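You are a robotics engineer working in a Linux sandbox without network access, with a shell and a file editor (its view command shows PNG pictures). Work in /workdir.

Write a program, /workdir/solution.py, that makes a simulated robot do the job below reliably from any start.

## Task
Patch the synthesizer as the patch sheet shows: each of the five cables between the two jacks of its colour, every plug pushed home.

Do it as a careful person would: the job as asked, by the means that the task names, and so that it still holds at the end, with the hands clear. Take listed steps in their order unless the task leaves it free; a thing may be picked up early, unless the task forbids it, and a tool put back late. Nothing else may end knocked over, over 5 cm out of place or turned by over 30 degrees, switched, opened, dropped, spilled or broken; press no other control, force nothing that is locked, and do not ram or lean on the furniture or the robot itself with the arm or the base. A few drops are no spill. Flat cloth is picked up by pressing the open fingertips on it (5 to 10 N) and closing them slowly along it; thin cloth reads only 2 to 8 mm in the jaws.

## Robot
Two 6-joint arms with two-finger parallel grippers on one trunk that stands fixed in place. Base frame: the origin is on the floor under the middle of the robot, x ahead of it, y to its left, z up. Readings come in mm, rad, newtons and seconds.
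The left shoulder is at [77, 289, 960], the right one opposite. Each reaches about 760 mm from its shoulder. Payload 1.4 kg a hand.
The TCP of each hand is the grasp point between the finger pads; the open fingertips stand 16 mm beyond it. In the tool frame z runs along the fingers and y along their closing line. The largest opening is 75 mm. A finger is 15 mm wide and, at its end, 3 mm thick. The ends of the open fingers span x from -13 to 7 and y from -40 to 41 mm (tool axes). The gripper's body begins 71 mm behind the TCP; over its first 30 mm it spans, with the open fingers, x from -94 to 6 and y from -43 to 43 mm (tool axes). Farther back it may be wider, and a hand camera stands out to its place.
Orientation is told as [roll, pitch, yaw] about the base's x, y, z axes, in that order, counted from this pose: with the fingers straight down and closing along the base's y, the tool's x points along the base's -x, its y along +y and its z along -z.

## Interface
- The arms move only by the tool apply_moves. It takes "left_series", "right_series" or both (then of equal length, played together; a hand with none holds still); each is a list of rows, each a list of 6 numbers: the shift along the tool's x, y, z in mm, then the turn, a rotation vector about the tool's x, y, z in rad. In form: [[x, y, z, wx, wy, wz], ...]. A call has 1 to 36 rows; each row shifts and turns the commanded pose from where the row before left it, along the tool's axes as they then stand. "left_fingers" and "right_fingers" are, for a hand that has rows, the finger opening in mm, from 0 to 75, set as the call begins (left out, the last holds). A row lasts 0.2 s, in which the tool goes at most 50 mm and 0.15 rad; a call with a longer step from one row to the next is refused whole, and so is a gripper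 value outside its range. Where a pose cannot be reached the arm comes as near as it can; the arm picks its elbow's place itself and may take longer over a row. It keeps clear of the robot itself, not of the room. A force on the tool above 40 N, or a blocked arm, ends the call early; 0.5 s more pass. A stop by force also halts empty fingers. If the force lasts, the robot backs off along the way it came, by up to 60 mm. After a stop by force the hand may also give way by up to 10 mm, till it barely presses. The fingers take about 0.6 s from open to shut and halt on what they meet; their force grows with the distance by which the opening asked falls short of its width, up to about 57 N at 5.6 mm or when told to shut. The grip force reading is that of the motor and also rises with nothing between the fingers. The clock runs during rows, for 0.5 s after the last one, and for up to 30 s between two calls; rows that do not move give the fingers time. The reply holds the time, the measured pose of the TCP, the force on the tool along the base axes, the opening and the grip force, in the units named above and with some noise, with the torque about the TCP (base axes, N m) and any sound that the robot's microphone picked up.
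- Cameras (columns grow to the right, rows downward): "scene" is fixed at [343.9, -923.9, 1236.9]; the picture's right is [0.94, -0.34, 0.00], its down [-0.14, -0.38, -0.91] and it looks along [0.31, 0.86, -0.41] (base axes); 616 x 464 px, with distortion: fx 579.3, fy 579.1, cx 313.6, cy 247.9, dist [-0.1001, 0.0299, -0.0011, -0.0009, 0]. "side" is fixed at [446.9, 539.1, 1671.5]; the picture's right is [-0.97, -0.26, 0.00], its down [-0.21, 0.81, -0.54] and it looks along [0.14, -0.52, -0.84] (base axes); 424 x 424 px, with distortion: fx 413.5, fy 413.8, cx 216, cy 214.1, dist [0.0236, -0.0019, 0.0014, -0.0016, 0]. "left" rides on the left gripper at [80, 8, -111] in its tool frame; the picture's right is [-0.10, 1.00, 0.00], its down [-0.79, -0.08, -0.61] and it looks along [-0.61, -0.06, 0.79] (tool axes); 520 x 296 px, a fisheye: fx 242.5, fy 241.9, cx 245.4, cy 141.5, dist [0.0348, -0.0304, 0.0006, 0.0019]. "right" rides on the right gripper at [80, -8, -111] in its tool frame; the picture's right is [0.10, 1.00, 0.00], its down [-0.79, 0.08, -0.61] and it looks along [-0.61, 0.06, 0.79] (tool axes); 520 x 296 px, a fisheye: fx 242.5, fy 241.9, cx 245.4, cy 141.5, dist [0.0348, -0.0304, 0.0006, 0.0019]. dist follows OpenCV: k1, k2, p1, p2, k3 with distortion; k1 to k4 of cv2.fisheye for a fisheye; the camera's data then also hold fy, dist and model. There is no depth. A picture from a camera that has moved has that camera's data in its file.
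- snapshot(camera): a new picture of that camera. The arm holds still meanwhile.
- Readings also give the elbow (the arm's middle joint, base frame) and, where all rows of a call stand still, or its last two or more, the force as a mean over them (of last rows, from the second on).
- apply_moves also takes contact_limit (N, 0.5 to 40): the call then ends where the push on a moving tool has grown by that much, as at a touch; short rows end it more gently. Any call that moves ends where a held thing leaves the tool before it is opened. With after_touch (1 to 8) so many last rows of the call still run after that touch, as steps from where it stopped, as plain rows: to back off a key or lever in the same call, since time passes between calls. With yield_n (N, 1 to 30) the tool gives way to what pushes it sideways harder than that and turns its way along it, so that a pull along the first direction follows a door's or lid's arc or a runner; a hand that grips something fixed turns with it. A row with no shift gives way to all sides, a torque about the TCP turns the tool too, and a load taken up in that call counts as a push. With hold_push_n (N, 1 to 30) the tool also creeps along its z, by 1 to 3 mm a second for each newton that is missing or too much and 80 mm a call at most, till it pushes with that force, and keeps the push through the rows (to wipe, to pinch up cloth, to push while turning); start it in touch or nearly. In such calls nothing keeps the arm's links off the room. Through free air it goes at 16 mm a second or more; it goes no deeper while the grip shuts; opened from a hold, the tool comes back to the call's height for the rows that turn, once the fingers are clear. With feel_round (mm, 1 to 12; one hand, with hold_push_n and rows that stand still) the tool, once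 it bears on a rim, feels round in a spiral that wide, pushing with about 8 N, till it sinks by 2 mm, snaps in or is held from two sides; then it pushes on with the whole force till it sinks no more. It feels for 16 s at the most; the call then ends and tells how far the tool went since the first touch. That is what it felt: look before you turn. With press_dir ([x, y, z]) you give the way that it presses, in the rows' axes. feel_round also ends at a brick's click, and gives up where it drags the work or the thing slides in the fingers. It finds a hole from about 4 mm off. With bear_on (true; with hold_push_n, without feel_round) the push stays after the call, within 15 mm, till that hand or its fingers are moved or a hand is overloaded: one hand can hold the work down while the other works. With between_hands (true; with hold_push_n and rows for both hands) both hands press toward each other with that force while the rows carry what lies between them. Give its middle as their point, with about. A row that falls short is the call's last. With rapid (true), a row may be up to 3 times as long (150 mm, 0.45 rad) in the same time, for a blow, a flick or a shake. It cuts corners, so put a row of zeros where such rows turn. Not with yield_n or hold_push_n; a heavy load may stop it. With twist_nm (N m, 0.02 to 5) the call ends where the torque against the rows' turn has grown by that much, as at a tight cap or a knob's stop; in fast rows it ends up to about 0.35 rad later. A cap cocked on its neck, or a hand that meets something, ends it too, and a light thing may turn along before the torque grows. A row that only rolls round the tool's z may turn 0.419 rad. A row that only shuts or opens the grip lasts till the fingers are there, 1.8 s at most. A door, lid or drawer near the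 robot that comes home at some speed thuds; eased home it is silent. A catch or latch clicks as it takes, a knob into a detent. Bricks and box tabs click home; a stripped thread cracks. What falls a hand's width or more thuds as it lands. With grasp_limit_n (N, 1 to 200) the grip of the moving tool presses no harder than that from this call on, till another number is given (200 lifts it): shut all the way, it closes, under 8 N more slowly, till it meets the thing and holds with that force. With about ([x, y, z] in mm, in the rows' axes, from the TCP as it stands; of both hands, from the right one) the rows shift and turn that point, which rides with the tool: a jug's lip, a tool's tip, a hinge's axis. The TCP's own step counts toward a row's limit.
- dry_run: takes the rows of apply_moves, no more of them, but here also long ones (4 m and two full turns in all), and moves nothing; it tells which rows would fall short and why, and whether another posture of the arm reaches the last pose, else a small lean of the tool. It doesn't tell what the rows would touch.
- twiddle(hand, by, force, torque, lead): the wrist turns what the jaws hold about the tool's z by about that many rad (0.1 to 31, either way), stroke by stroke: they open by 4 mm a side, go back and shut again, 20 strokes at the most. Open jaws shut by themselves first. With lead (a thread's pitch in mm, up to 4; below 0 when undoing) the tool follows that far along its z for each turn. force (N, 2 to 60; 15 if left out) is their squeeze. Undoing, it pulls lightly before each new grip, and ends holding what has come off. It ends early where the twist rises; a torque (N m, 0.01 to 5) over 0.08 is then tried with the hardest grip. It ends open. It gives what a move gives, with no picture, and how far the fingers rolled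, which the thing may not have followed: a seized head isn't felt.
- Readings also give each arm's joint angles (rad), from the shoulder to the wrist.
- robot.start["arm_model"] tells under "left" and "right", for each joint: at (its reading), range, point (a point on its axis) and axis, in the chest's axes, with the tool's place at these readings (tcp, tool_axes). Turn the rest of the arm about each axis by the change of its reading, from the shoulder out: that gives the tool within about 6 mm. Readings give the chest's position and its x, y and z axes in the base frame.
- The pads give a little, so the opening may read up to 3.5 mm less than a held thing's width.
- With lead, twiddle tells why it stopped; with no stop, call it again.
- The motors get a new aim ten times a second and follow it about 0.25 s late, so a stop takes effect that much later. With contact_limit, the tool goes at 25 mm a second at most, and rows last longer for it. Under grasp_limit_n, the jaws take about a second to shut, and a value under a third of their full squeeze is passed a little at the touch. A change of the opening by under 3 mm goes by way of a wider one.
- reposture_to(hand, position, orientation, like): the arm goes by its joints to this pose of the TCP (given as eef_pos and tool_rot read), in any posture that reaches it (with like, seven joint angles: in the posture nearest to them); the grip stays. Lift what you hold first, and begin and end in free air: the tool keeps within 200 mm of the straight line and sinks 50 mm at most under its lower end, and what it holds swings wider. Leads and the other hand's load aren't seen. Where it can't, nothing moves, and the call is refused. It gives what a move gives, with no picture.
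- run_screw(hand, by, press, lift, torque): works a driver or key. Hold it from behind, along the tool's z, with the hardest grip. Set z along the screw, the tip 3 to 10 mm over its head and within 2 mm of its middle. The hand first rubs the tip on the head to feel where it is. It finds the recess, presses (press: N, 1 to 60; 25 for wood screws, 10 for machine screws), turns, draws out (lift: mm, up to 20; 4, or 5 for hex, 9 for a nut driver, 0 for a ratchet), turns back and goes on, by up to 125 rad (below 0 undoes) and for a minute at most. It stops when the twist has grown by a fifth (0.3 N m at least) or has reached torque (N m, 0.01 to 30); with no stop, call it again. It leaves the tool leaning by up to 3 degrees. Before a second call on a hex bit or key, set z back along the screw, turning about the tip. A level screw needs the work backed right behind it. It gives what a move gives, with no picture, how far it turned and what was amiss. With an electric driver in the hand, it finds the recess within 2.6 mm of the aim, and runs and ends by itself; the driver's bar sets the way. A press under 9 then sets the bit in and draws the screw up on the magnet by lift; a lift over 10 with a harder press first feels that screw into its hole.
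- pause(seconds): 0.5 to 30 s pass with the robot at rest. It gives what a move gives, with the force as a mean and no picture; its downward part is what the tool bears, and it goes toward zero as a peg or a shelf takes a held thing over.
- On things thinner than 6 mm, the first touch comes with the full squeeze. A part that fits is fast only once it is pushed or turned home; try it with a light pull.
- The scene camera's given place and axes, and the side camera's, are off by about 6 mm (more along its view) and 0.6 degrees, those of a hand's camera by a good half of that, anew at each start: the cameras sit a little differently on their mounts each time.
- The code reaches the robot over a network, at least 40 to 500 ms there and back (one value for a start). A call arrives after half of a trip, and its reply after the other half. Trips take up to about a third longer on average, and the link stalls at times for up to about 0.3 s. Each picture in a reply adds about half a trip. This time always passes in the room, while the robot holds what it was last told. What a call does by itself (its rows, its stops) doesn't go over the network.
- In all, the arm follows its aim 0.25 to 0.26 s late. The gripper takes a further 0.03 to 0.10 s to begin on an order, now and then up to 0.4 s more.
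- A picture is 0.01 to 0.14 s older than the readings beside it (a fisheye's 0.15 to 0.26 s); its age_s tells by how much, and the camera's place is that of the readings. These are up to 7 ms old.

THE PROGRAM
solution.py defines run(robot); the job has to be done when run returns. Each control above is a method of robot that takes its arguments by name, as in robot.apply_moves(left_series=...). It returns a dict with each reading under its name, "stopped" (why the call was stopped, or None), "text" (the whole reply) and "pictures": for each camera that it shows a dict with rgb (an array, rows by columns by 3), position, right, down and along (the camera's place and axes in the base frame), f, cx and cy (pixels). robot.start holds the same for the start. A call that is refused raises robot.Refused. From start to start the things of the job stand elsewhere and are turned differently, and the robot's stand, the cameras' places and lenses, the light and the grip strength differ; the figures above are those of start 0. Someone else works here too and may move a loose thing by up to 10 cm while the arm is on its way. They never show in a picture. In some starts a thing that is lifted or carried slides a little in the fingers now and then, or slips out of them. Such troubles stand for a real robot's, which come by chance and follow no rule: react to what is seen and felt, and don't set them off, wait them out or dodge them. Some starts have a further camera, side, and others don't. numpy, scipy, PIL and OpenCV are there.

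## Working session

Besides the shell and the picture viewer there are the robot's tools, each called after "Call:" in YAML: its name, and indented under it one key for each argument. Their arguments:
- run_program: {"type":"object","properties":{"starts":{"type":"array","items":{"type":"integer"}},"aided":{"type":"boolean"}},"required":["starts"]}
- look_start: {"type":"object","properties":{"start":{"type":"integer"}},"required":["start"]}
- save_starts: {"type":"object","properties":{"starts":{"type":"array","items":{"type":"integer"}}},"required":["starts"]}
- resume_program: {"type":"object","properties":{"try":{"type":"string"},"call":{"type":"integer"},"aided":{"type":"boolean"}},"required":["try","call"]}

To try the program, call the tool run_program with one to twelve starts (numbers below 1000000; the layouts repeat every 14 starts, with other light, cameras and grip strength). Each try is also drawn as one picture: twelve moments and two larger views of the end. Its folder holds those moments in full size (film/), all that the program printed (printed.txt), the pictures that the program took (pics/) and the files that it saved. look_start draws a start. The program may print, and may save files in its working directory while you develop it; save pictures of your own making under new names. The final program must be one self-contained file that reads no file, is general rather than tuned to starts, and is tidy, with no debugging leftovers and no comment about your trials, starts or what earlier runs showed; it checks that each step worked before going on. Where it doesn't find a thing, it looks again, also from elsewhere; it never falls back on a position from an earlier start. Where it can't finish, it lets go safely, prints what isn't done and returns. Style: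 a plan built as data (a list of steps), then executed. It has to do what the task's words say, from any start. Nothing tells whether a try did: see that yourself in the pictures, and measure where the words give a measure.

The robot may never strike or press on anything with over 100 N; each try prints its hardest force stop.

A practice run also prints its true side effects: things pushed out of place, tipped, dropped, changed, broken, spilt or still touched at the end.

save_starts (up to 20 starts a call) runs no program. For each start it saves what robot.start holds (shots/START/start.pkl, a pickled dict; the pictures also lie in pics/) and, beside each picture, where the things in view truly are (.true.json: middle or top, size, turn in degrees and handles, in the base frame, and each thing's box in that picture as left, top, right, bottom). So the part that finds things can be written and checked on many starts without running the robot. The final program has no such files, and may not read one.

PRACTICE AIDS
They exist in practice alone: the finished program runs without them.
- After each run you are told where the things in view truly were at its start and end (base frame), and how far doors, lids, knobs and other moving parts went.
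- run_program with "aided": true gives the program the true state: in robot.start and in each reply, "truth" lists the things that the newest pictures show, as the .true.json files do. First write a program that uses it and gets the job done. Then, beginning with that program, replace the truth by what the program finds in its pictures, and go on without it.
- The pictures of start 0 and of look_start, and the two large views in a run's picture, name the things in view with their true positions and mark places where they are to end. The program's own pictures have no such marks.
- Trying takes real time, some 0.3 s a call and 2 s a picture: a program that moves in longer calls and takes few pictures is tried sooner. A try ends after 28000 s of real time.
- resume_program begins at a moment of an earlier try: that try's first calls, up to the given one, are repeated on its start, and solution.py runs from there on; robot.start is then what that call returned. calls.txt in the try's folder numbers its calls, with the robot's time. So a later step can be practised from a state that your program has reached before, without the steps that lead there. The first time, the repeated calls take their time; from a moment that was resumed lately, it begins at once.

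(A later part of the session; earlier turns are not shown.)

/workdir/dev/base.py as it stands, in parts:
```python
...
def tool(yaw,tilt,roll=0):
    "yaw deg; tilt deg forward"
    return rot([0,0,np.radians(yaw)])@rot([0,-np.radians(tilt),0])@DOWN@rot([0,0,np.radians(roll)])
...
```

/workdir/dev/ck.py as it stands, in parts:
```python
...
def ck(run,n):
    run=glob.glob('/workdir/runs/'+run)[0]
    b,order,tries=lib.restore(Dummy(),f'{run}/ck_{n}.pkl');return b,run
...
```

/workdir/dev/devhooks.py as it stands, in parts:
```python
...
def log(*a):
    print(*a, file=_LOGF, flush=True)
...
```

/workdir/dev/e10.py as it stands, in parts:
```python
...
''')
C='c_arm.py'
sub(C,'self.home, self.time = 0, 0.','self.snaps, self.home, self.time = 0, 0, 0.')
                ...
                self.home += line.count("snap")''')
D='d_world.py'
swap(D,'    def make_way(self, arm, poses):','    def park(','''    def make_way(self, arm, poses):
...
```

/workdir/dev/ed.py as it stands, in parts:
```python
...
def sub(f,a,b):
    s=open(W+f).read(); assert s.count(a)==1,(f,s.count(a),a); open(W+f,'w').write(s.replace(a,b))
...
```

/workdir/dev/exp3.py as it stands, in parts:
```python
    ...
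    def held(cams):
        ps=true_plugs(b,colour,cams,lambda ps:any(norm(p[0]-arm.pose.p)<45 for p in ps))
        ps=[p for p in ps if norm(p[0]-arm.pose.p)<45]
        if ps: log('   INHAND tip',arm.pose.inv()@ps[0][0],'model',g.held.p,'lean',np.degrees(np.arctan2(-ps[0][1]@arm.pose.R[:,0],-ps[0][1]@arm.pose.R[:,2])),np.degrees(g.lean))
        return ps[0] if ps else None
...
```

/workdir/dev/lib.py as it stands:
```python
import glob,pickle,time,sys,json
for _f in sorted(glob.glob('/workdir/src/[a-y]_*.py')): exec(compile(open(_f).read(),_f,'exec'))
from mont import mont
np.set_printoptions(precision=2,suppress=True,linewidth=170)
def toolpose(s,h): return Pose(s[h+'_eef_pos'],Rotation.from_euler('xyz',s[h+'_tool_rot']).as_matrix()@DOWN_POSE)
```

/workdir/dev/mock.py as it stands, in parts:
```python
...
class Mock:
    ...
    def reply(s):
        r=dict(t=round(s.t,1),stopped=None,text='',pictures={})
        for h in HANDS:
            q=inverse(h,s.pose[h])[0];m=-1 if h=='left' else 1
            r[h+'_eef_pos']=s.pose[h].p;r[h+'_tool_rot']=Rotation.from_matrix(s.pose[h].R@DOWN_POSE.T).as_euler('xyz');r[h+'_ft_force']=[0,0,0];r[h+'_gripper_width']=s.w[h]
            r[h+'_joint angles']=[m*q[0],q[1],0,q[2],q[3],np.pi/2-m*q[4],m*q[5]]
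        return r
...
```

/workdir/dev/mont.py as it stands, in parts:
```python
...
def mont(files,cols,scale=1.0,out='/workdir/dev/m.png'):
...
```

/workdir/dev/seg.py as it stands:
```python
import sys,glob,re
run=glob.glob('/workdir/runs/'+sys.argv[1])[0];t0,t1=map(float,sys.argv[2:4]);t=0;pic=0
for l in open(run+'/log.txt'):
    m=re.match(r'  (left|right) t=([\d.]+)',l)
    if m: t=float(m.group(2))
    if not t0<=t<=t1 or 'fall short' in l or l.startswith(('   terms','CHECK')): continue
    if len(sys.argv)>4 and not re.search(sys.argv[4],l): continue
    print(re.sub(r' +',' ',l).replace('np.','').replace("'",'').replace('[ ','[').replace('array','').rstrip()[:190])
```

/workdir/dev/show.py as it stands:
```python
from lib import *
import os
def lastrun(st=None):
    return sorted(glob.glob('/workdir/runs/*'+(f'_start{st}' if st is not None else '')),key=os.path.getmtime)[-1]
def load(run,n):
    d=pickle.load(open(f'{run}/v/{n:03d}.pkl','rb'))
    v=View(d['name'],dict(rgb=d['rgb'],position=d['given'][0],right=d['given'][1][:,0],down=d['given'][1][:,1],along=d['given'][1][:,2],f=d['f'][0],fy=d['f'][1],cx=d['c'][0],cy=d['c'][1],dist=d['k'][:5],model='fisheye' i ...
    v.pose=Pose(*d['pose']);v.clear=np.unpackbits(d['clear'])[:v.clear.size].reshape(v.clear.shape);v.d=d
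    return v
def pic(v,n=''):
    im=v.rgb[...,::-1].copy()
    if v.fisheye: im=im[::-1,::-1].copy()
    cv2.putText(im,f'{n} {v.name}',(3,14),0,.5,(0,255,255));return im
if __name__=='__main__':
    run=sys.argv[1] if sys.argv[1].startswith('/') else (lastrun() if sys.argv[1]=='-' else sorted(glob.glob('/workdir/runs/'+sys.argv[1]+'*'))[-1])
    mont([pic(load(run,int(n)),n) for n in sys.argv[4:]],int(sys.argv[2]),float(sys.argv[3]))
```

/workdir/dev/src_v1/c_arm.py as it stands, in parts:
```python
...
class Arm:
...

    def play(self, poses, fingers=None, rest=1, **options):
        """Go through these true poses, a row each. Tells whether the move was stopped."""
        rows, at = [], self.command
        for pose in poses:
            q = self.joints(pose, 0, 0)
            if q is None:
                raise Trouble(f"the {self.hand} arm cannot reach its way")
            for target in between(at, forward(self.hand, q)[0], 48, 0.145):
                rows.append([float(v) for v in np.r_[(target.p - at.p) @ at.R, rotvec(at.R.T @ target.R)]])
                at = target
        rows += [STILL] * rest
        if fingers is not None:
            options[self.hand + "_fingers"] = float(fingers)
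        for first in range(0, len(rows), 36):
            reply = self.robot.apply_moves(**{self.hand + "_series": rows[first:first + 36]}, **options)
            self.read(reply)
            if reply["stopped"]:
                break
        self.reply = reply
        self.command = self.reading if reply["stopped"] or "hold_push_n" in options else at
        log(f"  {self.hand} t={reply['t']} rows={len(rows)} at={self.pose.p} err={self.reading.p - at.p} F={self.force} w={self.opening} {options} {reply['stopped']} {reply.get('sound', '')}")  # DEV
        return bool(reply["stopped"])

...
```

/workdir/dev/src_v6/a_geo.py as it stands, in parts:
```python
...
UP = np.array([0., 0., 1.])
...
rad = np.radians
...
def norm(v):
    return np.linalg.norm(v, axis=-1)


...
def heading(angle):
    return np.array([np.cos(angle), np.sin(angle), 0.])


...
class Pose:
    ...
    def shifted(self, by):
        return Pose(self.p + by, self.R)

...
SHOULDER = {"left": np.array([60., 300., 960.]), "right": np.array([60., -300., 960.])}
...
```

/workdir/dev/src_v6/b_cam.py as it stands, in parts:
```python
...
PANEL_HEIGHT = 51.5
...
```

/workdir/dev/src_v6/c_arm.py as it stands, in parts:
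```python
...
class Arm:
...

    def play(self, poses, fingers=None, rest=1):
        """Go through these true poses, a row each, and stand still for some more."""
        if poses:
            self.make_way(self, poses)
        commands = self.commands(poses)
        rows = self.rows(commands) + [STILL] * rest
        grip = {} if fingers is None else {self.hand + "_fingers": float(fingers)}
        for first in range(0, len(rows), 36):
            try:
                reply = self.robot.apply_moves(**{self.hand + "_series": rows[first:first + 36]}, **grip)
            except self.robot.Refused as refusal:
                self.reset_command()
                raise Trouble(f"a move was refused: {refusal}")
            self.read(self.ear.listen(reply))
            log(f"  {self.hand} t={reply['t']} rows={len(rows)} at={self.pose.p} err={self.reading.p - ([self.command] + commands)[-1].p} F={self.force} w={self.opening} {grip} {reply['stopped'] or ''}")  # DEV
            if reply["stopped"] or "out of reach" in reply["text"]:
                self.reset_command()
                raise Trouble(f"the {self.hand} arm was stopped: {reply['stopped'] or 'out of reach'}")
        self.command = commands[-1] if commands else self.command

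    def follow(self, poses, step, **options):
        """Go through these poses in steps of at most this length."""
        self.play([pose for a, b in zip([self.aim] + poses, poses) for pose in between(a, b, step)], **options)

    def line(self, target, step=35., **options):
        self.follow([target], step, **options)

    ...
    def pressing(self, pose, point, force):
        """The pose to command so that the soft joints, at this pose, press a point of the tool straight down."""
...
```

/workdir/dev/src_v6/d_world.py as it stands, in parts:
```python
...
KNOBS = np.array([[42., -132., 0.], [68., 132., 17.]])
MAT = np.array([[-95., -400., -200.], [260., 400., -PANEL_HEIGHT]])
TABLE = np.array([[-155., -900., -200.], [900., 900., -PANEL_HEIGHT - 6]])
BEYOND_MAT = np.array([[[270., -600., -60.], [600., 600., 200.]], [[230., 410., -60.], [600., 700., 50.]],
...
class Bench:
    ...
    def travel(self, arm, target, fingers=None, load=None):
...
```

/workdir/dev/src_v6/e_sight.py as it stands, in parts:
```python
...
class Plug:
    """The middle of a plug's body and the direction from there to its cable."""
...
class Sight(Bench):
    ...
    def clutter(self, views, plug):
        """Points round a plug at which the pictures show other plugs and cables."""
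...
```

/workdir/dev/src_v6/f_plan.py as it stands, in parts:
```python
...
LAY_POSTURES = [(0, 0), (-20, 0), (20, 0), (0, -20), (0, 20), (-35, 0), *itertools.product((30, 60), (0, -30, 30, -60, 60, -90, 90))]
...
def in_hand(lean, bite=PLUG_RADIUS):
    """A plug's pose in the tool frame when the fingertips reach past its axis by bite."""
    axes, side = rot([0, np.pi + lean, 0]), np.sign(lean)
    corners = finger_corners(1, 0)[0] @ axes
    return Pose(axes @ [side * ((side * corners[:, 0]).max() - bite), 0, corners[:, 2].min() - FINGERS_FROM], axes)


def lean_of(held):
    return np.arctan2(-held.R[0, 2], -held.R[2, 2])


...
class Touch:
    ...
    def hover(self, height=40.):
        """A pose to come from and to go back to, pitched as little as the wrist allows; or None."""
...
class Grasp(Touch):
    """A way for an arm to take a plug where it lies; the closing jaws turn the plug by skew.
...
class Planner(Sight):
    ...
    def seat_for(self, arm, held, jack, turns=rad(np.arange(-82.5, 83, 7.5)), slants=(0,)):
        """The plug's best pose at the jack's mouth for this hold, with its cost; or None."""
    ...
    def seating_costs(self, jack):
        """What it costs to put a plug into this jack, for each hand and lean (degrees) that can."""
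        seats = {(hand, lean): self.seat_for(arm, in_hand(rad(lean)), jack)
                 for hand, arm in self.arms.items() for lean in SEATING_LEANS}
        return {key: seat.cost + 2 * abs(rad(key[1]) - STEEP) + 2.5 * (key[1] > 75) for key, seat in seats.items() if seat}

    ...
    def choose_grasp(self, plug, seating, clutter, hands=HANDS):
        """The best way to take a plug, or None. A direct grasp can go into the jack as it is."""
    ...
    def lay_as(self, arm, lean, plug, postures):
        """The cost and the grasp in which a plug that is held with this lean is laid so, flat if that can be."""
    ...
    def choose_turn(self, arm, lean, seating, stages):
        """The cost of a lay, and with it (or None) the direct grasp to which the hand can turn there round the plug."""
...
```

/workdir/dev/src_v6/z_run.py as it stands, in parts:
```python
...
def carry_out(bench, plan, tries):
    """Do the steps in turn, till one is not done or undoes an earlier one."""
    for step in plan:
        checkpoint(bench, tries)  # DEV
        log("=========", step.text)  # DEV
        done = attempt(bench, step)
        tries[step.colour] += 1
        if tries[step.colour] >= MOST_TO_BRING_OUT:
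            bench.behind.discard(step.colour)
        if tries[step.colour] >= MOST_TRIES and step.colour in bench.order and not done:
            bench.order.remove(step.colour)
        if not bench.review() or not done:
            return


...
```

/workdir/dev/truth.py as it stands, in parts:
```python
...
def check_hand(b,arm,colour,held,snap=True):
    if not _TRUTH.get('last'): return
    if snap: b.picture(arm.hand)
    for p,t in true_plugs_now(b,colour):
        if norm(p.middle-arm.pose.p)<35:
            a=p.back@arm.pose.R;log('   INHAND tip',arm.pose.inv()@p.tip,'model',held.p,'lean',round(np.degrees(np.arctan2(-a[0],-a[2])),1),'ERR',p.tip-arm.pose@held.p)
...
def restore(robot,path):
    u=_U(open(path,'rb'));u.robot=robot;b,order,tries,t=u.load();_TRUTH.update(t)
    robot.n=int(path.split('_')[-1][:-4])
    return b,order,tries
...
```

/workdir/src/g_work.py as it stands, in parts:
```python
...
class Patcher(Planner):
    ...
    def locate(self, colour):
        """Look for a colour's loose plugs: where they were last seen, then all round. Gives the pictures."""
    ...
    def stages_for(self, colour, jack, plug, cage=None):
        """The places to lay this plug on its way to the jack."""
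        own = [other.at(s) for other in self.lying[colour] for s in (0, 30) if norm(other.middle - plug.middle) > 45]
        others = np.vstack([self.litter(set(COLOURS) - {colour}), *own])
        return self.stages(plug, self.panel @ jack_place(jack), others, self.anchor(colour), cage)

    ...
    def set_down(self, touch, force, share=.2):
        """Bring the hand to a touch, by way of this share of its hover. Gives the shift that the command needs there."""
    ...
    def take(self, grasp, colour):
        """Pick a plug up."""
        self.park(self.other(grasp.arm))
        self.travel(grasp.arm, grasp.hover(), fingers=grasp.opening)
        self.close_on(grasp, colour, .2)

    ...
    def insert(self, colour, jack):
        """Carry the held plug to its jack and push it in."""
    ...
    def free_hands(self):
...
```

View /workdir/dev/m.png

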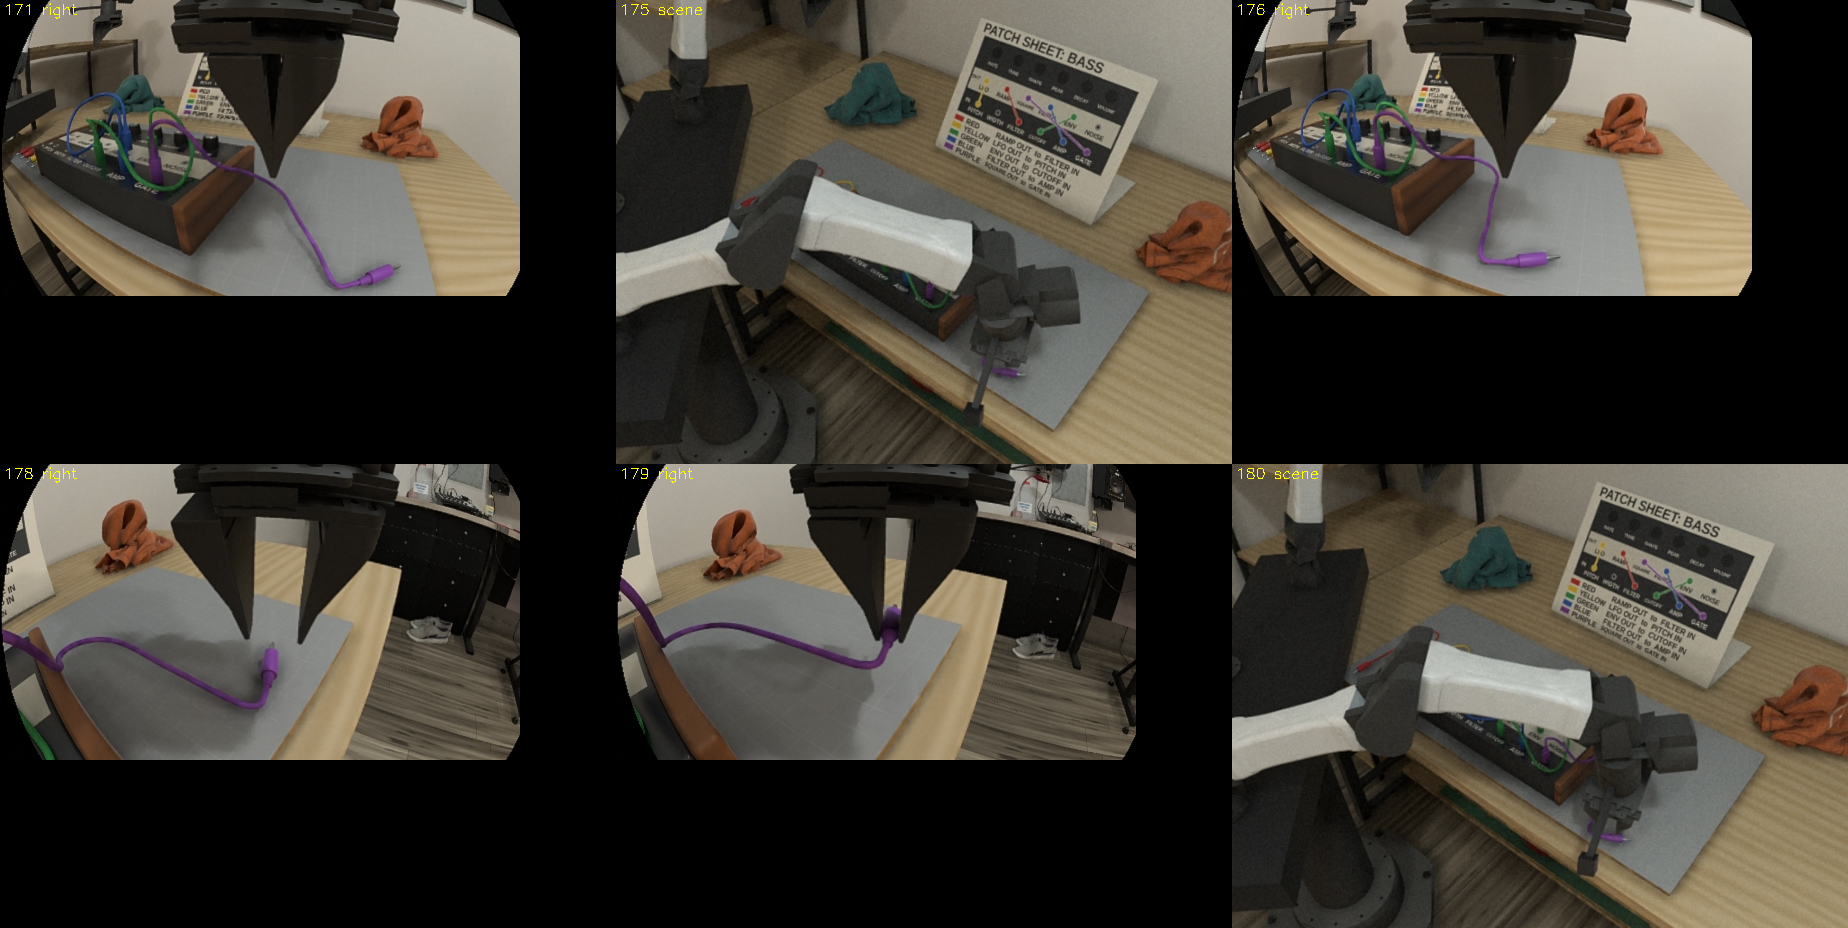

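```bash
cd /workdir/dev; cat ck.py; cat t47.py | head -30; grep CHECKPOINT ../runs/020_start54/log.txt | tr '\n' ' '; grep CHECKPOINT ../runs/020_start36/log.txt | tr '\n' ' '; sed -n 60,158p ../src/a_geo.py
```

```text
from show import *
import lib
os.makedirs('/tmp/mock',exist_ok=True);_cwd=os.getcwd();os.chdir('/tmp/mock')
exec(open('/workdir/dev/devhooks.py').read()+open('/workdir/dev/truth.py').read(),lib.__dict__)
os.chdir(_cwd)
lib.log=lambda *a:print('  ',*a)
np.set_printoptions(precision=1,suppress=True,linewidth=170)
class Dummy:
    Refused=RuntimeError
    def dry_run(s,**k): return dict(text='')
def ck(run,n):
    run=glob.glob('/workdir/runs/'+run)[0]
    b,order,tries=lib.restore(Dummy(),f'{run}/ck_{n}.pkl');return b,run
def plug_in_panel(b,p,head,rise):
    return Plug(b.panel@p,b.panel.R@(heading(rad(head))*np.cos(rad(rise))+UP*np.sin(rad(rise))))
from t44 import *
import time
exec(open('/workdir/src/z_run.py').read(),lib.__dict__)
keep=('grasp','haul','turn','stage','pinch','lane','drag')
def L(*a):
    if str(a[0]).startswith(keep): print('     ',*a)
def load(run):
    b,path=ck(run,first_ck(run))
    b.hints=[];b.ear.time=0;b.ear.snaps=0;b.doubted=Counter();b.checked=False
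    b.behind={c for c in b.patch if any(map(b.hemmed_in,b.lying[c]))};b.order=lib.cable_order(b)
    return b
if __name__=='__main__':
  lib.log=L
  for st in sys.argv[1:]:
    b=load(f'017_start{st}');print('== layout',int(st)%14,b.order,b.behind,{c:len(v) for c,v in b.lying.items()})
    plan=lib.make_plan(b);s=plan[0];seating=b.seating_costs(s.jack);t=time.time()
    gs=[b.choose_grasp(p,seating) for p in b.lying['purple']]
    for g in sorted(filter(None,gs),key=lambda g:g.cost):
        h=b.choose_haul(g.arm,g.held,seating,b.lanes_for('purple'))
        if h: break
    print('   time',round(time.time()-t,1));t=time.time()
    pts=b.strewn['purple'];ends=[p.middle for p in b.lying['purple']]
    if not any(g and g.bite>2.3 for g in gs) and len(pts):
        d=cdist(pts,ends).min(1);tang=np.array([np.linalg.svd(pts[norm(pts-p)<20]-p)[2][0] for p in pts])
        pin=b.choose_pinch(pts,tang,max(d.max(),150)-d);lane=pin and b.choose_lane(pin,seating,b.lanes_for('purple'))
        if not pin: b.choose_drag(pts,max(d.max(),150)-d)
        print('   time',round(time.time()-t,1))
CHECKPOINT 60 0 CHECKPOINT 60 1 CHECKPOINT 150 2 CHECKPOINT 174 3 CHECKPOINT 225 4 CHECKPOINT 280 5 CHECKPOINT 310 6 CHECKPOINT 334 7 CHECKPOINT 355 8 CHECKPOINT 447 9 CHECKPOINT 482 10 CHECKPOINT 527 11 CHECKPOINT 566 12 CHECKPOINT 700 13 CHECKPOINT 781 14 CHECKPOINT 818 15 CHECKPOINT 839 16 CHECKPOINT 860 17 CHECKPOINT 881 18 CHECKPOINT 902 19 CHECKPOINT 923 20 CHECKPOINT 71 0 CHECKPOINT 71 1 CHECKPOINT 124 2 CHECKPOINT 204 3 CHECKPOINT 255 4 CHECKPOINT 296 5 CHECKPOINT 340 6 CHECKPOINT 359 7 CHECKPOINT 409 8 CHECKPOINT 464 9 CHECKPOINT 517 10 CHECKPOINT 553 11 CHECKPOINT 654 12 CHECKPOINT 698 13 CHECKPOINT 855 14 CHECKPOINT 875 15 CHECKPOINT 935 16 CHECKPOINT 967 17 
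def heading(angle):
    return np.array([np.cos(angle), np.sin(angle), 0.])


def azimuth(v):
    return np.arctan2(v[1], v[0])


class Pose:
    """A rigid transform."""

    def __init__(self, p=(0, 0, 0), R=None):
        self.p = np.array(p, float)
        self.R = np.eye(3) if R is None else R

    def __matmul__(self, other):
        if isinstance(other, Pose):
            return Pose(self.p + self.R @ other.p, self.R @ other.R)
        return np.asarray(other, float) @ self.R.T + self.p

    def inv(self):
        return Pose(-self.p @ self.R, self.R.T)

    def shifted(self, by):
        return Pose(self.p + by, self.R)

    def nudged(self, d):
        """Shifted by d[:3] and turned about its own origin by d[3:], both in the parent's axes."""
        return Pose(self.p + d[:3], rot(d[3:]) @ self.R)

    def minus(self, other):
        return np.r_[self.p - other.p, rotvec(self.R @ other.R.T)]


def tool_axes(yaw, tilt):
    """Fingers closing level, turned to the heading yaw and tilted from straight down toward it."""
    return rot([0, 0, yaw]) @ rot([0, -tilt, 0]) @ DOWN_POSE


# ---------------------------------------------------------------- arm kinematics

SHOULDER = {"left": np.array([60., 300., 960.]), "right": np.array([60., -300., 960.])}
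JOINT_RANGE = np.array([[-2.58, 2.58], [-1.535, 2.059], [0.035, 3.054],
                        [-1.535, 1.535], [-1.535, 1.535], [-2.059, 2.059]])
UPPER_ARM, FOREARM, WRIST_LINK, WRIST_TO_TCP = 264., np.array([-60., 0., 245.]), 74., np.array([44., 0., 166.3])


def forward(hand, q):
    """The tool's pose, and the places of shoulder, elbow, wrist pitch joint and wrist centre."""
    A = rot([0, 0, q[0]])
    points = [SHOULDER[hand] + A @ [20, 0, 0]]
    for angle, link in zip(q[1:4], ([0, 0, UPPER_ARM], FOREARM, [0, 0, WRIST_LINK])):
        A = A @ rot([0, angle, 0])
        points.append(points[-1] + A @ link)
    A = A @ rot([-q[4], 0, 0]) @ rot([0, 0, q[5]])
    return Pose(points[-1] + A @ WRIST_TO_TCP, A), np.array(points)


def inverse(hand, pose):
    """Joint angles for a pose (None if too far) and the reach that is left over."""
    wrist = pose.p - pose.R @ WRIST_TO_TCP - SHOULDER[hand]
    swing = azimuth(wrist)
    out, side, z = heading(swing), heading(swing + np.pi / 2), pose.R[:, 2]
    link = unit(z - side * (z @ side))
    joint = wrist - WRIST_LINK * link
    r, h = joint @ out - 20, joint[2]
    span, a, b = np.hypot(r, h), UPPER_ARM, norm(FOREARM)
    if not 60 < span < a + b:
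        return None, a + b - span
    lift = np.arctan2(r, h) - np.arccos((a * a + span * span - b * b) / (2 * a * span))
    elbow = np.pi - np.arccos((a * a + b * b - span * span) / (2 * a * b)) + np.arctan2(-FOREARM[0], FOREARM[2])
    x0 = np.cross(side, link)
    roll = np.arctan2(pose.R[:, 0] @ np.cross(z, x0), pose.R[:, 0] @ x0)
    pitch = wrap(np.arctan2(link @ out, link[2]) - lift - elbow)
    return np.array([swing, lift, elbow, pitch, np.arcsin(np.clip(z @ side, -1, 1)), roll]), a + b - span


def within_range(q, margin):
    return q is not None and bool(np.all((q > JOINT_RANGE[:, 0] + margin) & (q < JOINT_RANGE[:, 1] - margin)))


# Sections of a finger: z, x from, x to, thickness (tool axes).
FINGER = ((16, -5, 6, 3), (-25, -43, 7, 14), (-52, -72, 7, 26), (-54, -94, 7, 28), (-70, -94, 7, 28))


def finger_corners(side, opening):
    return np.array([[[x, side * (opening / 2 + y), z] for x in (x0, x1) for y in (0, thick)]
                     for z, x0, x1, thick in FINGER], float)


def inside_hand(points, opening, margin):
    """Which points (tool frame) lie in the fingers or the gripper's body."""
    x, y, z = np.moveaxis(points, -1, 0)
    levels, backs, fronts, thick = np.array(FINGER[::-1], float).T
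    inner = np.where(z > levels[0], opening / 2 - margin, -1)
    return ((z < levels[-1] + margin) & (z > -200) & (x < np.interp(z, levels, fronts) + margin)
            & (x > np.interp(z, levels, backs) - 1.4 * margin)
            & (abs(y) > inner) & (abs(y) < opening / 2 + np.interp(z, levels, thick) + margin))
```

```bash
cd /workdir/dev; cat > t63.py <<'E'
from ck import *
lib.log=lambda *a:None
for run,n,jacks in (('020_start54',60,[('OUT',4),('IN',4),('OUT',3),('IN',3),('IN',5),('OUT',2)]),('020_start54',781,[('OUT',2)]),('020_start36',71,[('OUT',0),('IN',0),('OUT',1),('IN',2)]),('020_start36',935,[('OUT',0),('IN',0),('OUT',1),('IN',2)]),('020_start28',None,[('OUT',4),('IN',4),('IN',5),('OUT',2)])):
    if n is None: n=min(int(f.split('_')[-1][:-4]) for f in glob.glob(f'/workdir/runs/{run}/ck_*'))
    b,_=ck(run,n);print(run,n,list(b.seated))
    for j in jacks:
        for h,arm in b.arms.items():
            s=[(l,b.seat_for(arm,lib.in_hand(rad(l)),j)) for l in (-60,-50,-40,50,60,70,80,85,90,95,100,110)]
            print('  ',j,h,' '.join(f'{l}:{x.cost:.1f}@{np.degrees(x.turn):.0f}' for l,x in s if x))
E
python t63.py
```

```text
020_start54 60 []
   ('OUT', 4) left 50:2.2@-53 60:2.2@-45 70:2.2@-38 80:2.5@-30
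   ('OUT', 4) right 50:1.2@0 60:1.2@0 70:1.3@0 80:1.6@0
   ('IN', 4) left 50:2.3@-60 60:2.2@-45 70:2.3@-38 80:2.6@-38
   ('IN', 4) right -40:2.9@68 50:1.2@0 60:1.3@0 70:1.3@0 80:1.6@7 85:2.8@22
   ('OUT', 3) left 50:2.0@-38 60:2.1@-30 70:2.1@-22 80:2.5@-22
   ('OUT', 3) right 50:1.1@0 60:1.2@0 70:1.2@0 80:2.0@15
   ('IN', 3) left 50:2.1@-38 60:2.1@-30 70:2.2@-30 80:2.5@-30
   ('IN', 3) right -40:2.8@68 50:1.1@0 60:1.2@0 70:1.3@0 80:1.8@15
   ('IN', 5) left 60:2.5@-68 70:2.3@-53 80:2.6@-45
   ('IN', 5) right -40:2.9@68 50:1.2@0 60:1.3@0 70:1.4@0 80:1.5@0 85:2.2@15
   ('OUT', 2) left -40:2.8@22 50:1.9@-22 60:2.0@-22 70:2.0@-15 80:2.5@-22
   ('OUT', 2) right -40:3.9@82 50:1.0@0 60:1.1@0 70:1.1@0 80:2.2@22
020_start54 781 [('OUT', 4), ('IN', 4), ('OUT', 3), ('IN', 3), ('IN', 5)]
   ('OUT', 2) left -40:2.8@22 50:1.9@-22 60:2.0@-22 70:2.0@-15 80:2.5@-22
   ('OUT', 2) right -40:3.9@82 50:1.0@0 60:1.1@-7 70:1.1@-7 80:2.7@22
020_start36 71 []
   ('OUT', 0) left 50:1.2@0 60:1.3@0 70:1.4@0 80:1.7@0
   ('OUT', 0) right 60:3.2@60 80:3.1@45
   ('IN', 0) left -40:2.9@-68 50:1.3@0 60:1.3@0 70:1.4@0 80:1.5@0 85:2.2@-15
   ('IN', 0) right 60:2.5@68 70:2.3@53 80:2.6@45
   ('OUT', 1) left 50:1.2@0 60:1.2@0 70:1.3@0 80:1.6@0
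   ('OUT', 1) right 50:2.2@53 60:2.2@45 70:2.2@38 80:2.5@30
   ('IN', 2) left -40:2.8@-68 50:1.1@0 60:1.2@0 70:1.3@0 80:1.8@-15
   ('IN', 2) right 50:2.0@38 60:2.2@38 70:2.2@30 80:2.5@30
020_start36 935 [('OUT', 4), ('IN', 4), ('OUT', 3), ('IN', 3), ('IN', 5), ('OUT', 2)]
   ('OUT', 0) left 50:1.2@0 60:1.3@0 70:1.4@0 80:1.7@0
   ('OUT', 0) right 60:3.2@60 80:3.1@45
   ('IN', 0) left -40:3.3@-75 50:1.3@0 60:1.3@0 70:1.4@0 80:1.5@0 85:2.2@-15
   ('IN', 0) right 60:2.5@68 70:2.3@53 80:2.6@45
   ('OUT', 1) left 50:1.2@0 60:1.2@0 70:1.3@0 80:1.6@0
   ('OUT', 1) right 50:2.2@53 60:2.5@45 70:2.4@38 80:2.5@30
   ('IN', 2) left 50:1.1@0 60:1.2@0 70:1.3@0 80:1.8@-15
   ('IN', 2) right 50:2.0@38 60:2.2@38 70:2.2@30 80:2.5@30
020_start28 64 []
   ('OUT', 4) left 50:1.3@0 60:1.4@0 70:1.4@0 80:1.8@0
   ('OUT', 4) right -50:3.4@-82 -40:2.9@-82 50:1.2@0 60:1.3@0 70:1.3@0 80:1.6@0
   ('IN', 4) left -40:2.9@75 50:1.3@0 60:1.4@0 70:1.5@0 80:1.5@0 85:1.6@0 90:2.0@0
   ('IN', 4) right -50:3.4@-82 -40:2.8@-68 50:1.2@0 60:1.3@0 70:1.4@0 80:1.4@0 85:2.1@-15
   ('IN', 5) left 50:1.3@0 60:1.4@0 70:1.5@0 80:1.6@0 85:1.7@0 90:2.0@0
   ('IN', 5) right -50:2.8@-75 -40:2.5@-68 50:1.2@0 60:1.2@0 70:1.3@0 80:1.6@-7 85:2.4@-22
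   ('OUT', 2) left -40:3.9@82 50:1.2@0 60:1.3@0 70:1.3@0 80:1.7@0
   ('OUT', 2) right 50:1.3@0 60:1.4@0 70:1.4@0 80:1.8@0
```

```bash
cd /workdir; python dev/seg.py 020_start54 275 293 | cut -c1-150;  python dev/seg.py 020_start54 525 550 | cut -c1-150; python dev/seg.py 020_start54 578 595 | cut -c1-150;  python dev/seg.py 020_start54 918 936 | cut -c1-150; python dev/seg.py 020_start36 1775 1801 | cut -c1-150
```

```text
 right t=275.2 rows=5 at=[628. -376.2 788.5] err=[-0.9 -1.6 -3.7] F=[3.3 -0.7 -1. ] w=10.6 {}
[pic 37 right]
 INHAND tip [17.4 2.6 -3. ] model [20.5 0. -4.2] lean 130.3 ERR [0.4 4. 1.2]
 right t=282.1 rows=28 at=[417. -155.3 844. ] err=[-1.7 -2.6 -1.9] F=[-2.2 -0.1 -0.8] w=10.6 {}
 right t=283.9 rows=6 at=[426.7 -137.2 819.4] err=[-2.3 -2.2 -2. ] F=[-1.3 -0.4 -0.1] w=10.6 {}
 right t=285.6 rows=5 at=[428.9 -133.2 812. ] err=[-2.5 -3.1 0.2] F=[-4.4 -3.5 7.8] w=10.6 {}
set down off by [-2.7 -2.6 -3.1 -0.2 1. -0.2]
 right t=287.5 rows=5 at=[429.6 -131.4 812.1] err=[-1.8 -1.3 0.3] F=[-2.2 -1.4 4.4] w=16.7 {right_fingers: 16.5}
 right t=291.6 rows=17 at=[441.9 -116.8 818.8] err=[0.8 -1.3 1.2] F=[-2.9 -1.3 1. ] w=16.6 {}
[pic 38 scene]
[pic 39 right]
refit by [-9.5 -3.8 0.5] turn -7 evidence -0.55 [0.8 0.9 0.4 0.1]
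TROUBLE the plug is no longer where it was seen
 right t=528.5 rows=50 at=[543.6 -362. 818. ] err=[-72.5 -41.7 9. ] F=[-0.9 0.9 -1.1] w=10.4 {}
 right t=532.0 rows=50 at=[617.9 -324. 807.5] err=[2. -2.9 0.3] F=[-4.8 0.2 -0.3] w=10.4 {}
 right t=533.9 rows=6 at=[618.9 -318.2 776.4] err=[0.2 -1.9 0.6] F=[-2.1 0.7 1.7] w=10.4 {}
 right t=535.5 rows=5 at=[619.9 -316.7 769.3] err=[0.7 -2.9 1.4] F=[-1.8 0.2 4. ] w=10.4 {}
set down off by [0.6 -1.5 1.5 0.2 0.2 -0.2]
 right t=537.2 rows=5 at=[620.1 -317.4 768.3] err=[0.9 -3.7 0.4] F=[-1.1 1.3 0.8] w=16.5 {right_fingers: 16.5}
 right t=539.9 rows=10 at=[615.5 -321.6 765.4] err=[-0.6 -2.2 -0.5] F=[2.6 -0.9 2.9] w=16.4 {}
[pic 61 scene]
[pic 62 right]
refit by [-0.1 2.2 0.4] turn 23 evidence 0.92 [1. 1. 0. 0.9]
 right t=541.8 rows=3 at=[616.8 -324.1 766.6] err=[1.3 -2.2 0.3] F=[-2.7 1.1 1. ] w=16.4 {}
 right t=543.5 rows=5 at=[615.9 -321.6 763.2] err=[4.6 -0.4 7.3] F=[0.4 -1.3 7. ] w=16.4 {}
set down off by [-0.2 -0.8 -0.7 0.6 -0.4 -0.1]
 right t=545.4 rows=5 at=[617.8 -323.8 765.4] err=[6.5 -2.7 9.6] F=[-2. -3.1 7.6] w=0.0 {right_fingers: 0.0}
 right t=547.2 rows=5 at=[617.4 -323.7 763.9] err=[6.1 -2.6 8. ] F=[-2.8 -1. 5.1] w=16.1 {right_fingers: 16.5}
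 right t=548.9 rows=5 at=[606.6 -340.9 794.8] err=[0.6 -2.9 -3.7] F=[1.4 -0.2 -1.4] w=15.9 {}
TROUBLE the plugs body is not in the jaws (they read 0.0 mm)
 right t=579.1 rows=5 at=[586.5 -290.9 789.5] err=[0.8 -4.2 -3.4] F=[2.3 -0.3 -1.3] w=10.6 {}
[pic 66 right]
 INHAND tip [22.8 2. -9.2] model [20.5 0. -4.2] lean 133.4 ERR [-4.3 3.3 2.4]
 right t=586.1 rows=28 at=[607.8 -341. 806.5] err=[2.2 -2.2 0.5] F=[2.1 -0.7 -0.3] w=10.6 {}
 right t=588.0 rows=6 at=[619.4 -320.5 784.6] err=[1.8 -2.4 -0. ] F=[-0.5 0.6 0.3] w=10.6 {}
 right t=589.6 rows=5 at=[619.8 -316.5 780.3] err=[0.6 -5.1 1. ] F=[-0.5 -1. 1.5] w=10.6 {}
set down off by [-0.7 -3.4 1. -0.3 -0.2 -0.3]
 right t=591.5 rows=5 at=[619.8 -316.3 779.1] err=[0.5 -4.9 -0.2] F=[-2.3 0.2 1.3] w=16.6 {right_fingers: 16.5}
 right t=594.4 rows=11 at=[614.8 -322. 763.6] err=[-0. -3. -2.3] F=[2.3 -2.6 1.1] w=16.5 {}
[pic 67 scene]
[pic 68 right]
refit by [-0.3 7.9 0.2] turn 53 evidence -0.66 [0.9 0.7 0.4 0.7]
TROUBLE the plug is no longer where it was seen
 right t=919.4 rows=6 at=[614. -281.8 802.2] err=[1.6 -4.9 -1.2] F=[-2.3 0.4 -1.1] w=10.4 {}
[pic 102 right]
 INHAND tip [35.1 11.8 15.2] model [29.8 0. 19.8] lean 82.3 ERR [8.5 6.7 8.4]
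mouth turn 0.0 1.431011075717126
 right t=926.6 rows=29 at=[511.5 -222.5 871.8] err=[1.7 -3.3 -1.1] F=[-0.1 0. 1.8] w=10.4 {}
 right t=928.4 rows=6 at=[511.4 -223.2 847.9] err=[1.6 -4.1 -1. ] F=[0. -0.1 0.3] w=10.4 {}
 left t=934.3 rows=24 at=[308.4 -124.5 859.3] err=[-1.1 0.8 0.3] F=[1.6 -2.5 0.2] w=0.0 {}
[pic 103 left]
look left (20, ([-1.7, -2.7, 2. , -0.3, 0.2, -0.1]))
hold [36. 0.2 13.4] was [29.8 0. 19.8] lean 88.5 side 0.2 [True_] from [-70.4 167.8 139.8]
 INHAND tip [35.8 -4.2 14.9] model [36. 0.2 13.4] lean 82.8 ERR [4.1 -2.2 -0.2]
 left t=1778.3 rows=40 at=[540.5 241. 890.4] err=[-3.2 1.8 31.3] F=[-3. -0.6 -0.5] w=10.4 {}
 left t=1779.8 rows=40 at=[546.5 240.2 858.7] err=[2.9 1. -1.1] F=[-4.4 1.3 -0.5] w=10.4 {}
 left t=1781.8 rows=6 at=[550.2 224.7 833.7] err=[1.8 3.3 0.1] F=[-1.3 0.5 0.6] w=10.4 {}
 left t=1783.6 rows=5 at=[549.9 221.3 828.6] err=[1.3 6.5 1.5] F=[-0.4 1.9 2. ] w=10.4 {}
set down off by [0.1 4.2 1.6 1.3 0.2 -0.3]
 left t=1785.5 rows=5 at=[549.8 218.6 825.2] err=[1.3 3.8 -1.9] F=[2.1 -0.2 -0.6] w=16.4 {left_fingers: 16.5}
 left t=1789.9 rows=18 at=[551.5 230.2 822.9] err=[6.8 1.2 6.5] F=[-0.7 0.7 6.1] w=16.4 {}
[pic 164 scene]
[pic 165 left]
refit by [-7.3 3.7 2.9] turn -22 evidence 0.25 [0.5 1. 0.3 1. ]
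 left t=1792.2 rows=3 at=[550.3 230.9 822.8] err=[4.7 -1.6 5.8] F=[-1.9 -0.5 3.7] w=16.4 {}
 left t=1794.0 rows=5 at=[549.6 230.5 821.2] err=[9.4 -4.4 13.9] F=[1.3 2.8 9.9] w=16.4 {}
set down off by [3.8 -0.7 6.7 -2.5 -1.4 0.1]
 left t=1796.0 rows=5 at=[548.2 231.4 816.6] err=[8.1 -3.5 9.2] F=[-1. -1.8 5.2] w=0.0 {left_fingers: 0.0}
 left t=1798.0 rows=5 at=[552.6 232.9 817.6] err=[12.5 -2. 10.5] F=[2.3 0.8 5.4] w=15.8 {left_fingers: 16.5}
 left t=1799.8 rows=5 at=[542.8 251. 847.3] err=[2.2 0.5 -1.9] F=[0.1 0.2 0.2] w=16.0 {}
TROUBLE the plugs body is not in the jaws (they read 0.0 mm)
```

```bash
cd /workdir; python - <<'E'
import sys;sys.path.insert(0,'dev')
import os;os.chdir('dev')
from show import *
ims=[]
for run,ns in (('020_start54',(37,39,60,62,66,68,102)),('020_start36',(163,165))):
    for n in ns:
        v=load('/workdir/runs/'+run,n);im=v.rgb[::-1,::-1,::-1].copy();h,w=im.shape[:2]
        c=cv2.resize(im[110:270,w//2-100:w//2+110],None,fx=2,fy=2,interpolation=cv2.INTER_CUBIC);cv2.putText(c,f'{run[-2:]} {n}',(3,14),0,.5,(0,255,255));ims.append(c)
mont(ims,3,1)
E
```

```text
(no output)
```

View /workdir/dev/m.png

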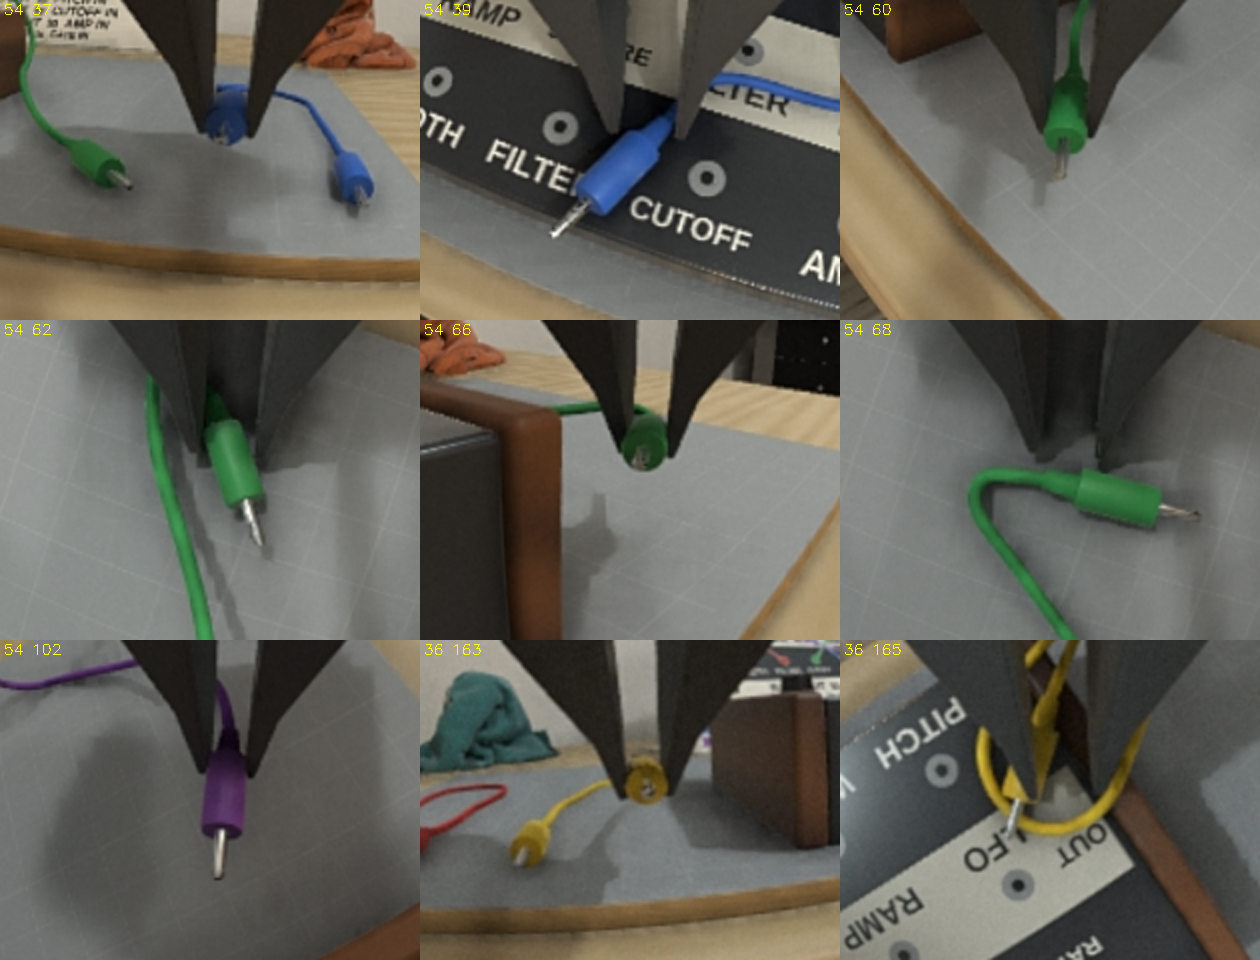

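```bash
cd /workdir/dev; cat ed.py; cat devhooks.py; cat exp7.py | head -20; cat > /tmp/e1.py <<'E'
from ed import *
sub('c_arm',"    def play(self, poses, fingers=None, rest=1):","    def play(self, poses, fingers=None, rest=1, **options):")
sub('c_arm',"        grip = {} if fingers is None else {self.hand + \"_fingers\": float(fingers)}\n","        options.update({} if fingers is None else {self.hand + \"_fingers\": float(fingers)})\n")
sub('c_arm',"rows[first:first + 36]}, **grip)","rows[first:first + 36]}, **options)")
sub('c_arm',"w={self.opening} {grip} ","w={self.opening} {options} g={reply[self.hand + '_grip_force']} ")
E
python /tmp/e1.py 2>&1 || (cp /tmp/e1.py ./_e.py; python _e.py)
```

```text
W='/workdir/src/'
def sub(f,a,b):
    s=open(W+f).read(); assert s.count(a)==1,(f,s.count(a),a); open(W+f,'w').write(s.replace(a,b))
def swap(f,start,end,new):
    s=open(W+f).read(); i=s.index(start); j=s.index(end,i+1) if end else len(s); open(W+f,'w').write(s[:i]+new+s[j:])
import pickle, time, os
np.set_printoptions(precision=1, suppress=True, linewidth=200)
_LOGF = open('log.txt', 'a')
def log(*a):
    print(*a, file=_LOGF, flush=True)
_N = [0]
_TRUTH = {}
def dump(view, bench):
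    _N[0] += 1
    os.makedirs('v', exist_ok=True)
    d = dict(name=view.name, rgb=view.rgb, f=view.f, c=view.c, k=view.k, fisheye=view.fisheye, pose=(view.pose.p, view.pose.R), given=(view.given.p, view.given.R), clear=np.packbits(view.clear),
             panel=bench.panel and (bench.panel.p, bench.panel.R), seated=dict(bench.seated), truth=_TRUTH.get('last'),
             arms={h: dict(q=a.q, reading=(a.reading.p, a.reading.R), errors=a.errors, opening=a.opening, pose=(a.pose.p, a.pose.R), camera=(a.camera.p, a.camera.R)) for h, a in bench.arms.items()})
    pickle.dump(d, open(f'v/{_N[0]:03d}.pkl', 'wb'))
    if bench.face.learnt and not bench.seated: pickle.dump(bench.face.__dict__, open('v/face.pkl', 'wb'))
    log(f'[pic {_N[0]} {view.name}]')
class Spy:
    def __init__(s, robot): s.r = robot; s.start = robot.start; s.Refused = robot.Refused; s.n = 0
    def __getattr__(s, k):
        f = getattr(s.r, k)
        def g(**kw):
            r = f(**kw); s.n += 1; _TRUTH['t'] = r.get('t') or _TRUTH.get('t', 0)
            if k == 'snapshot': _TRUTH['last'] = r.get('truth')
            extra = [l for l in r.get('text', '').split('\n') if not any(l.startswith(x) for x in ('t:', 'left_', 'right_', 'chest', 'taken', 'left joints', 'right joints'))]
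            extra = [l for l in extra if not l.startswith(('every row', 'stops so far'))]
            if extra: log('   TEXT', extra)
            return r
        return g

def run(robot):
    b=Patcher(robot);b.panel=Pose([523,-50,795.5]);L,R=b.arms['left'],b.arms['right'];out=[]
    rng=np.random.default_rng(0)
    L.grip(10);R.grip(0);b.park(R)
    for hold in (Pose([450,-10,850],tool_axes(rad(-30),rad(70))),Pose([380,-15,850],tool_axes(rad(35),rad(65)))):
        b.travel(L,hold)
        n=0
        while n<70:
            t=Pose(hold.p+[rng.uniform(-80,120),rng.uniform(-200,0),rng.uniform(30,120)],tool_axes(rng.uniform(-.5,1.8),rng.uniform(-.2,.8)))
            q=R.joints(t,10,.1)
            if q is None or not -30<b.off_other_arm(R,q,0)<90: continue
            path=between(R.aim,t,20)[:36]
            if any(R.joints(p) is None for p in path): continue
            rows=[];at=R.command
            for p in path:
                rows.append([float(v) for v in np.r_[(p.p - at.p) @ at.R, rotvec(at.R.T @ p.R)]]);at=p
            r=robot.r.dry_run(right_series=rows);n+=1
            if n<4: log({k:v for k,v in r.items() if k!='pictures'})
            out.append((L.q,[R.joints(p) for p in path],[b.off_other_arm(R,R.joints(p),0) for p in path],r['text']))
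Traceback (most recent call last):
  File "/tmp/e1.py", line 1, in <module>
    from ed import *
ModuleNotFoundError: No module named 'ed'Traceback (most recent call last):
  File "/workdir/dev/_e.py", line 2, in <module>
    sub('c_arm',"    def play(self, poses, fingers=None, rest=1):","    def play(self, poses, fingers=None, rest=1, **options):")
    ~~~^^^^^^^^^^^^^^^^^^^^^^^^^^^^^^^^^^^^^^^^^^^^^^^^^^^^^^^^^^^^^^^^^^^^^^^^^^^^^^^^^^^^^^^^^^^^^^^^^^^^^^^^^^^^^^^^^^^^^^^^^^
  File "/workdir/dev/ed.py", line 3, in sub
    s=open(W+f).read(); assert s.count(a)==1,(f,s.count(a),a); open(W+f,'w').write(s.replace(a,b))
      ~~~~^^^^^
FileNotFoundError: [Errno 2] No such file or directory: '/workdir/src/c_arm'
```

```bash
cd /workdir/dev; cat > _e.py <<'E'
from ed import *
sub('c_arm.py',"    def play(self, poses, fingers=None, rest=1):","    def play(self, poses, fingers=None, rest=1, **options):")
sub('c_arm.py',"        grip = {} if fingers is None else {self.hand + \"_fingers\": float(fingers)}\n","        options.update({} if fingers is None else {self.hand + \"_fingers\": float(fingers)})\n")
sub('c_arm.py',"rows[first:first + 36]}, **grip)","rows[first:first + 36]}, **options)")
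sub('c_arm.py',"w={self.opening} {grip} ","w={self.opening} {options} g={reply[self.hand + '_grip_force']} ")
sub('d_world.py',"[900., 900., -PANEL_HEIGHT - 6]","[900., 900., -PANEL_HEIGHT - 9]")
sub('d_world.py',"MAT = np.array([[-95., -400., -200.], [260., 400., -PANEL_HEIGHT]])","MAT = np.array([[-95., -392., -200.], [260., 392., -PANEL_HEIGHT]])")
E
python _e.py
cat > exp8.py <<'E'

def pivot(b,lay,take,colour,limit,press):
    arm=lay.arm
    b.travel(arm,lay.hover(),load=b.held.p)
    check_hand(b,arm,colour,b.held)
    trim=b.set_down(lay,1)
    arm.play([],rest=4,grasp_limit_n=limit)
    leans=np.linspace(lay.lean+np.arcsin(lay.plug.back[2]),take.lean,8)
    tools=[arm.pressing(Grasp(b,arm,take.plug,lean).tool.shifted(trim-2*UP),[0,0,16],press) for lean in leans]
    arm.follow(tools[:1],4,rest=2)
    check_hand(b,arm,colour,in_hand(leans[0]))
    arm.follow(tools[1:],8,rest=2)
    check_hand(b,arm,colour,take.held)
    arm.play([],rest=4,grasp_limit_n=200)
    b.held=take.held;b.trail=[take.hover()]
    arm.line(take.hover(),step=15,rest=2)
    log('RESULT',limit,press,np.degrees(lay.lean),np.degrees(take.lean))
    check_hand(b,arm,colour,take.held)
def run(robot):
    b,order,tries=restore(robot,'/workdir/runs/020_start54/ck_60.pkl')
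    for colour,jack,limit,press in (('green',('OUT',4),2,2),('blue',('IN',4),4,3),('green',('OUT',4),1,2),('blue',('IN',4),2,4),('green',('OUT',4),6,4),('blue',('IN',4),1,3)):
        log('=========',colour,limit,press)
        try:
            views,seating=b.locate(colour),b.seating_costs(jack)
            plug=max(b.lying[colour],key=lambda p:norm(p.middle-SHOULDER['right']))
            grasp=b.choose_grasp(plug,{},b.clutter(views,plug),['right'])
            cost,turn=b.choose_turn(grasp.arm,grasp.lean,seating,b.stages_for(colour,jack,plug,grasp.arm))
            b.take(grasp,colour)
            pivot(b,*turn,colour,limit,press)
            arm=grasp.arm
            far=(Plug(b.panel@[x,y,-45.5],b.panel.R@heading(rad(h))) for x in (-50,-30) for y in (-300,-280,-330) for h in (0,-30,-60))
            lay=next(filter(None,(b.lay_as(arm,lean_of(b.held),p,LAY_POSTURES) for p in far)))[1]
            b.lay(lay,colour)
        except (Trouble,TypeError,AttributeError,StopIteration) as t:
            log('TROUBLE',repr(t));b.free_hands()
E
python build.py exp8.py; grep -n "^ *60\b" ../runs/020_start54/calls.txt | head -3
```

```text
60:60 93.3 s snapshot
```

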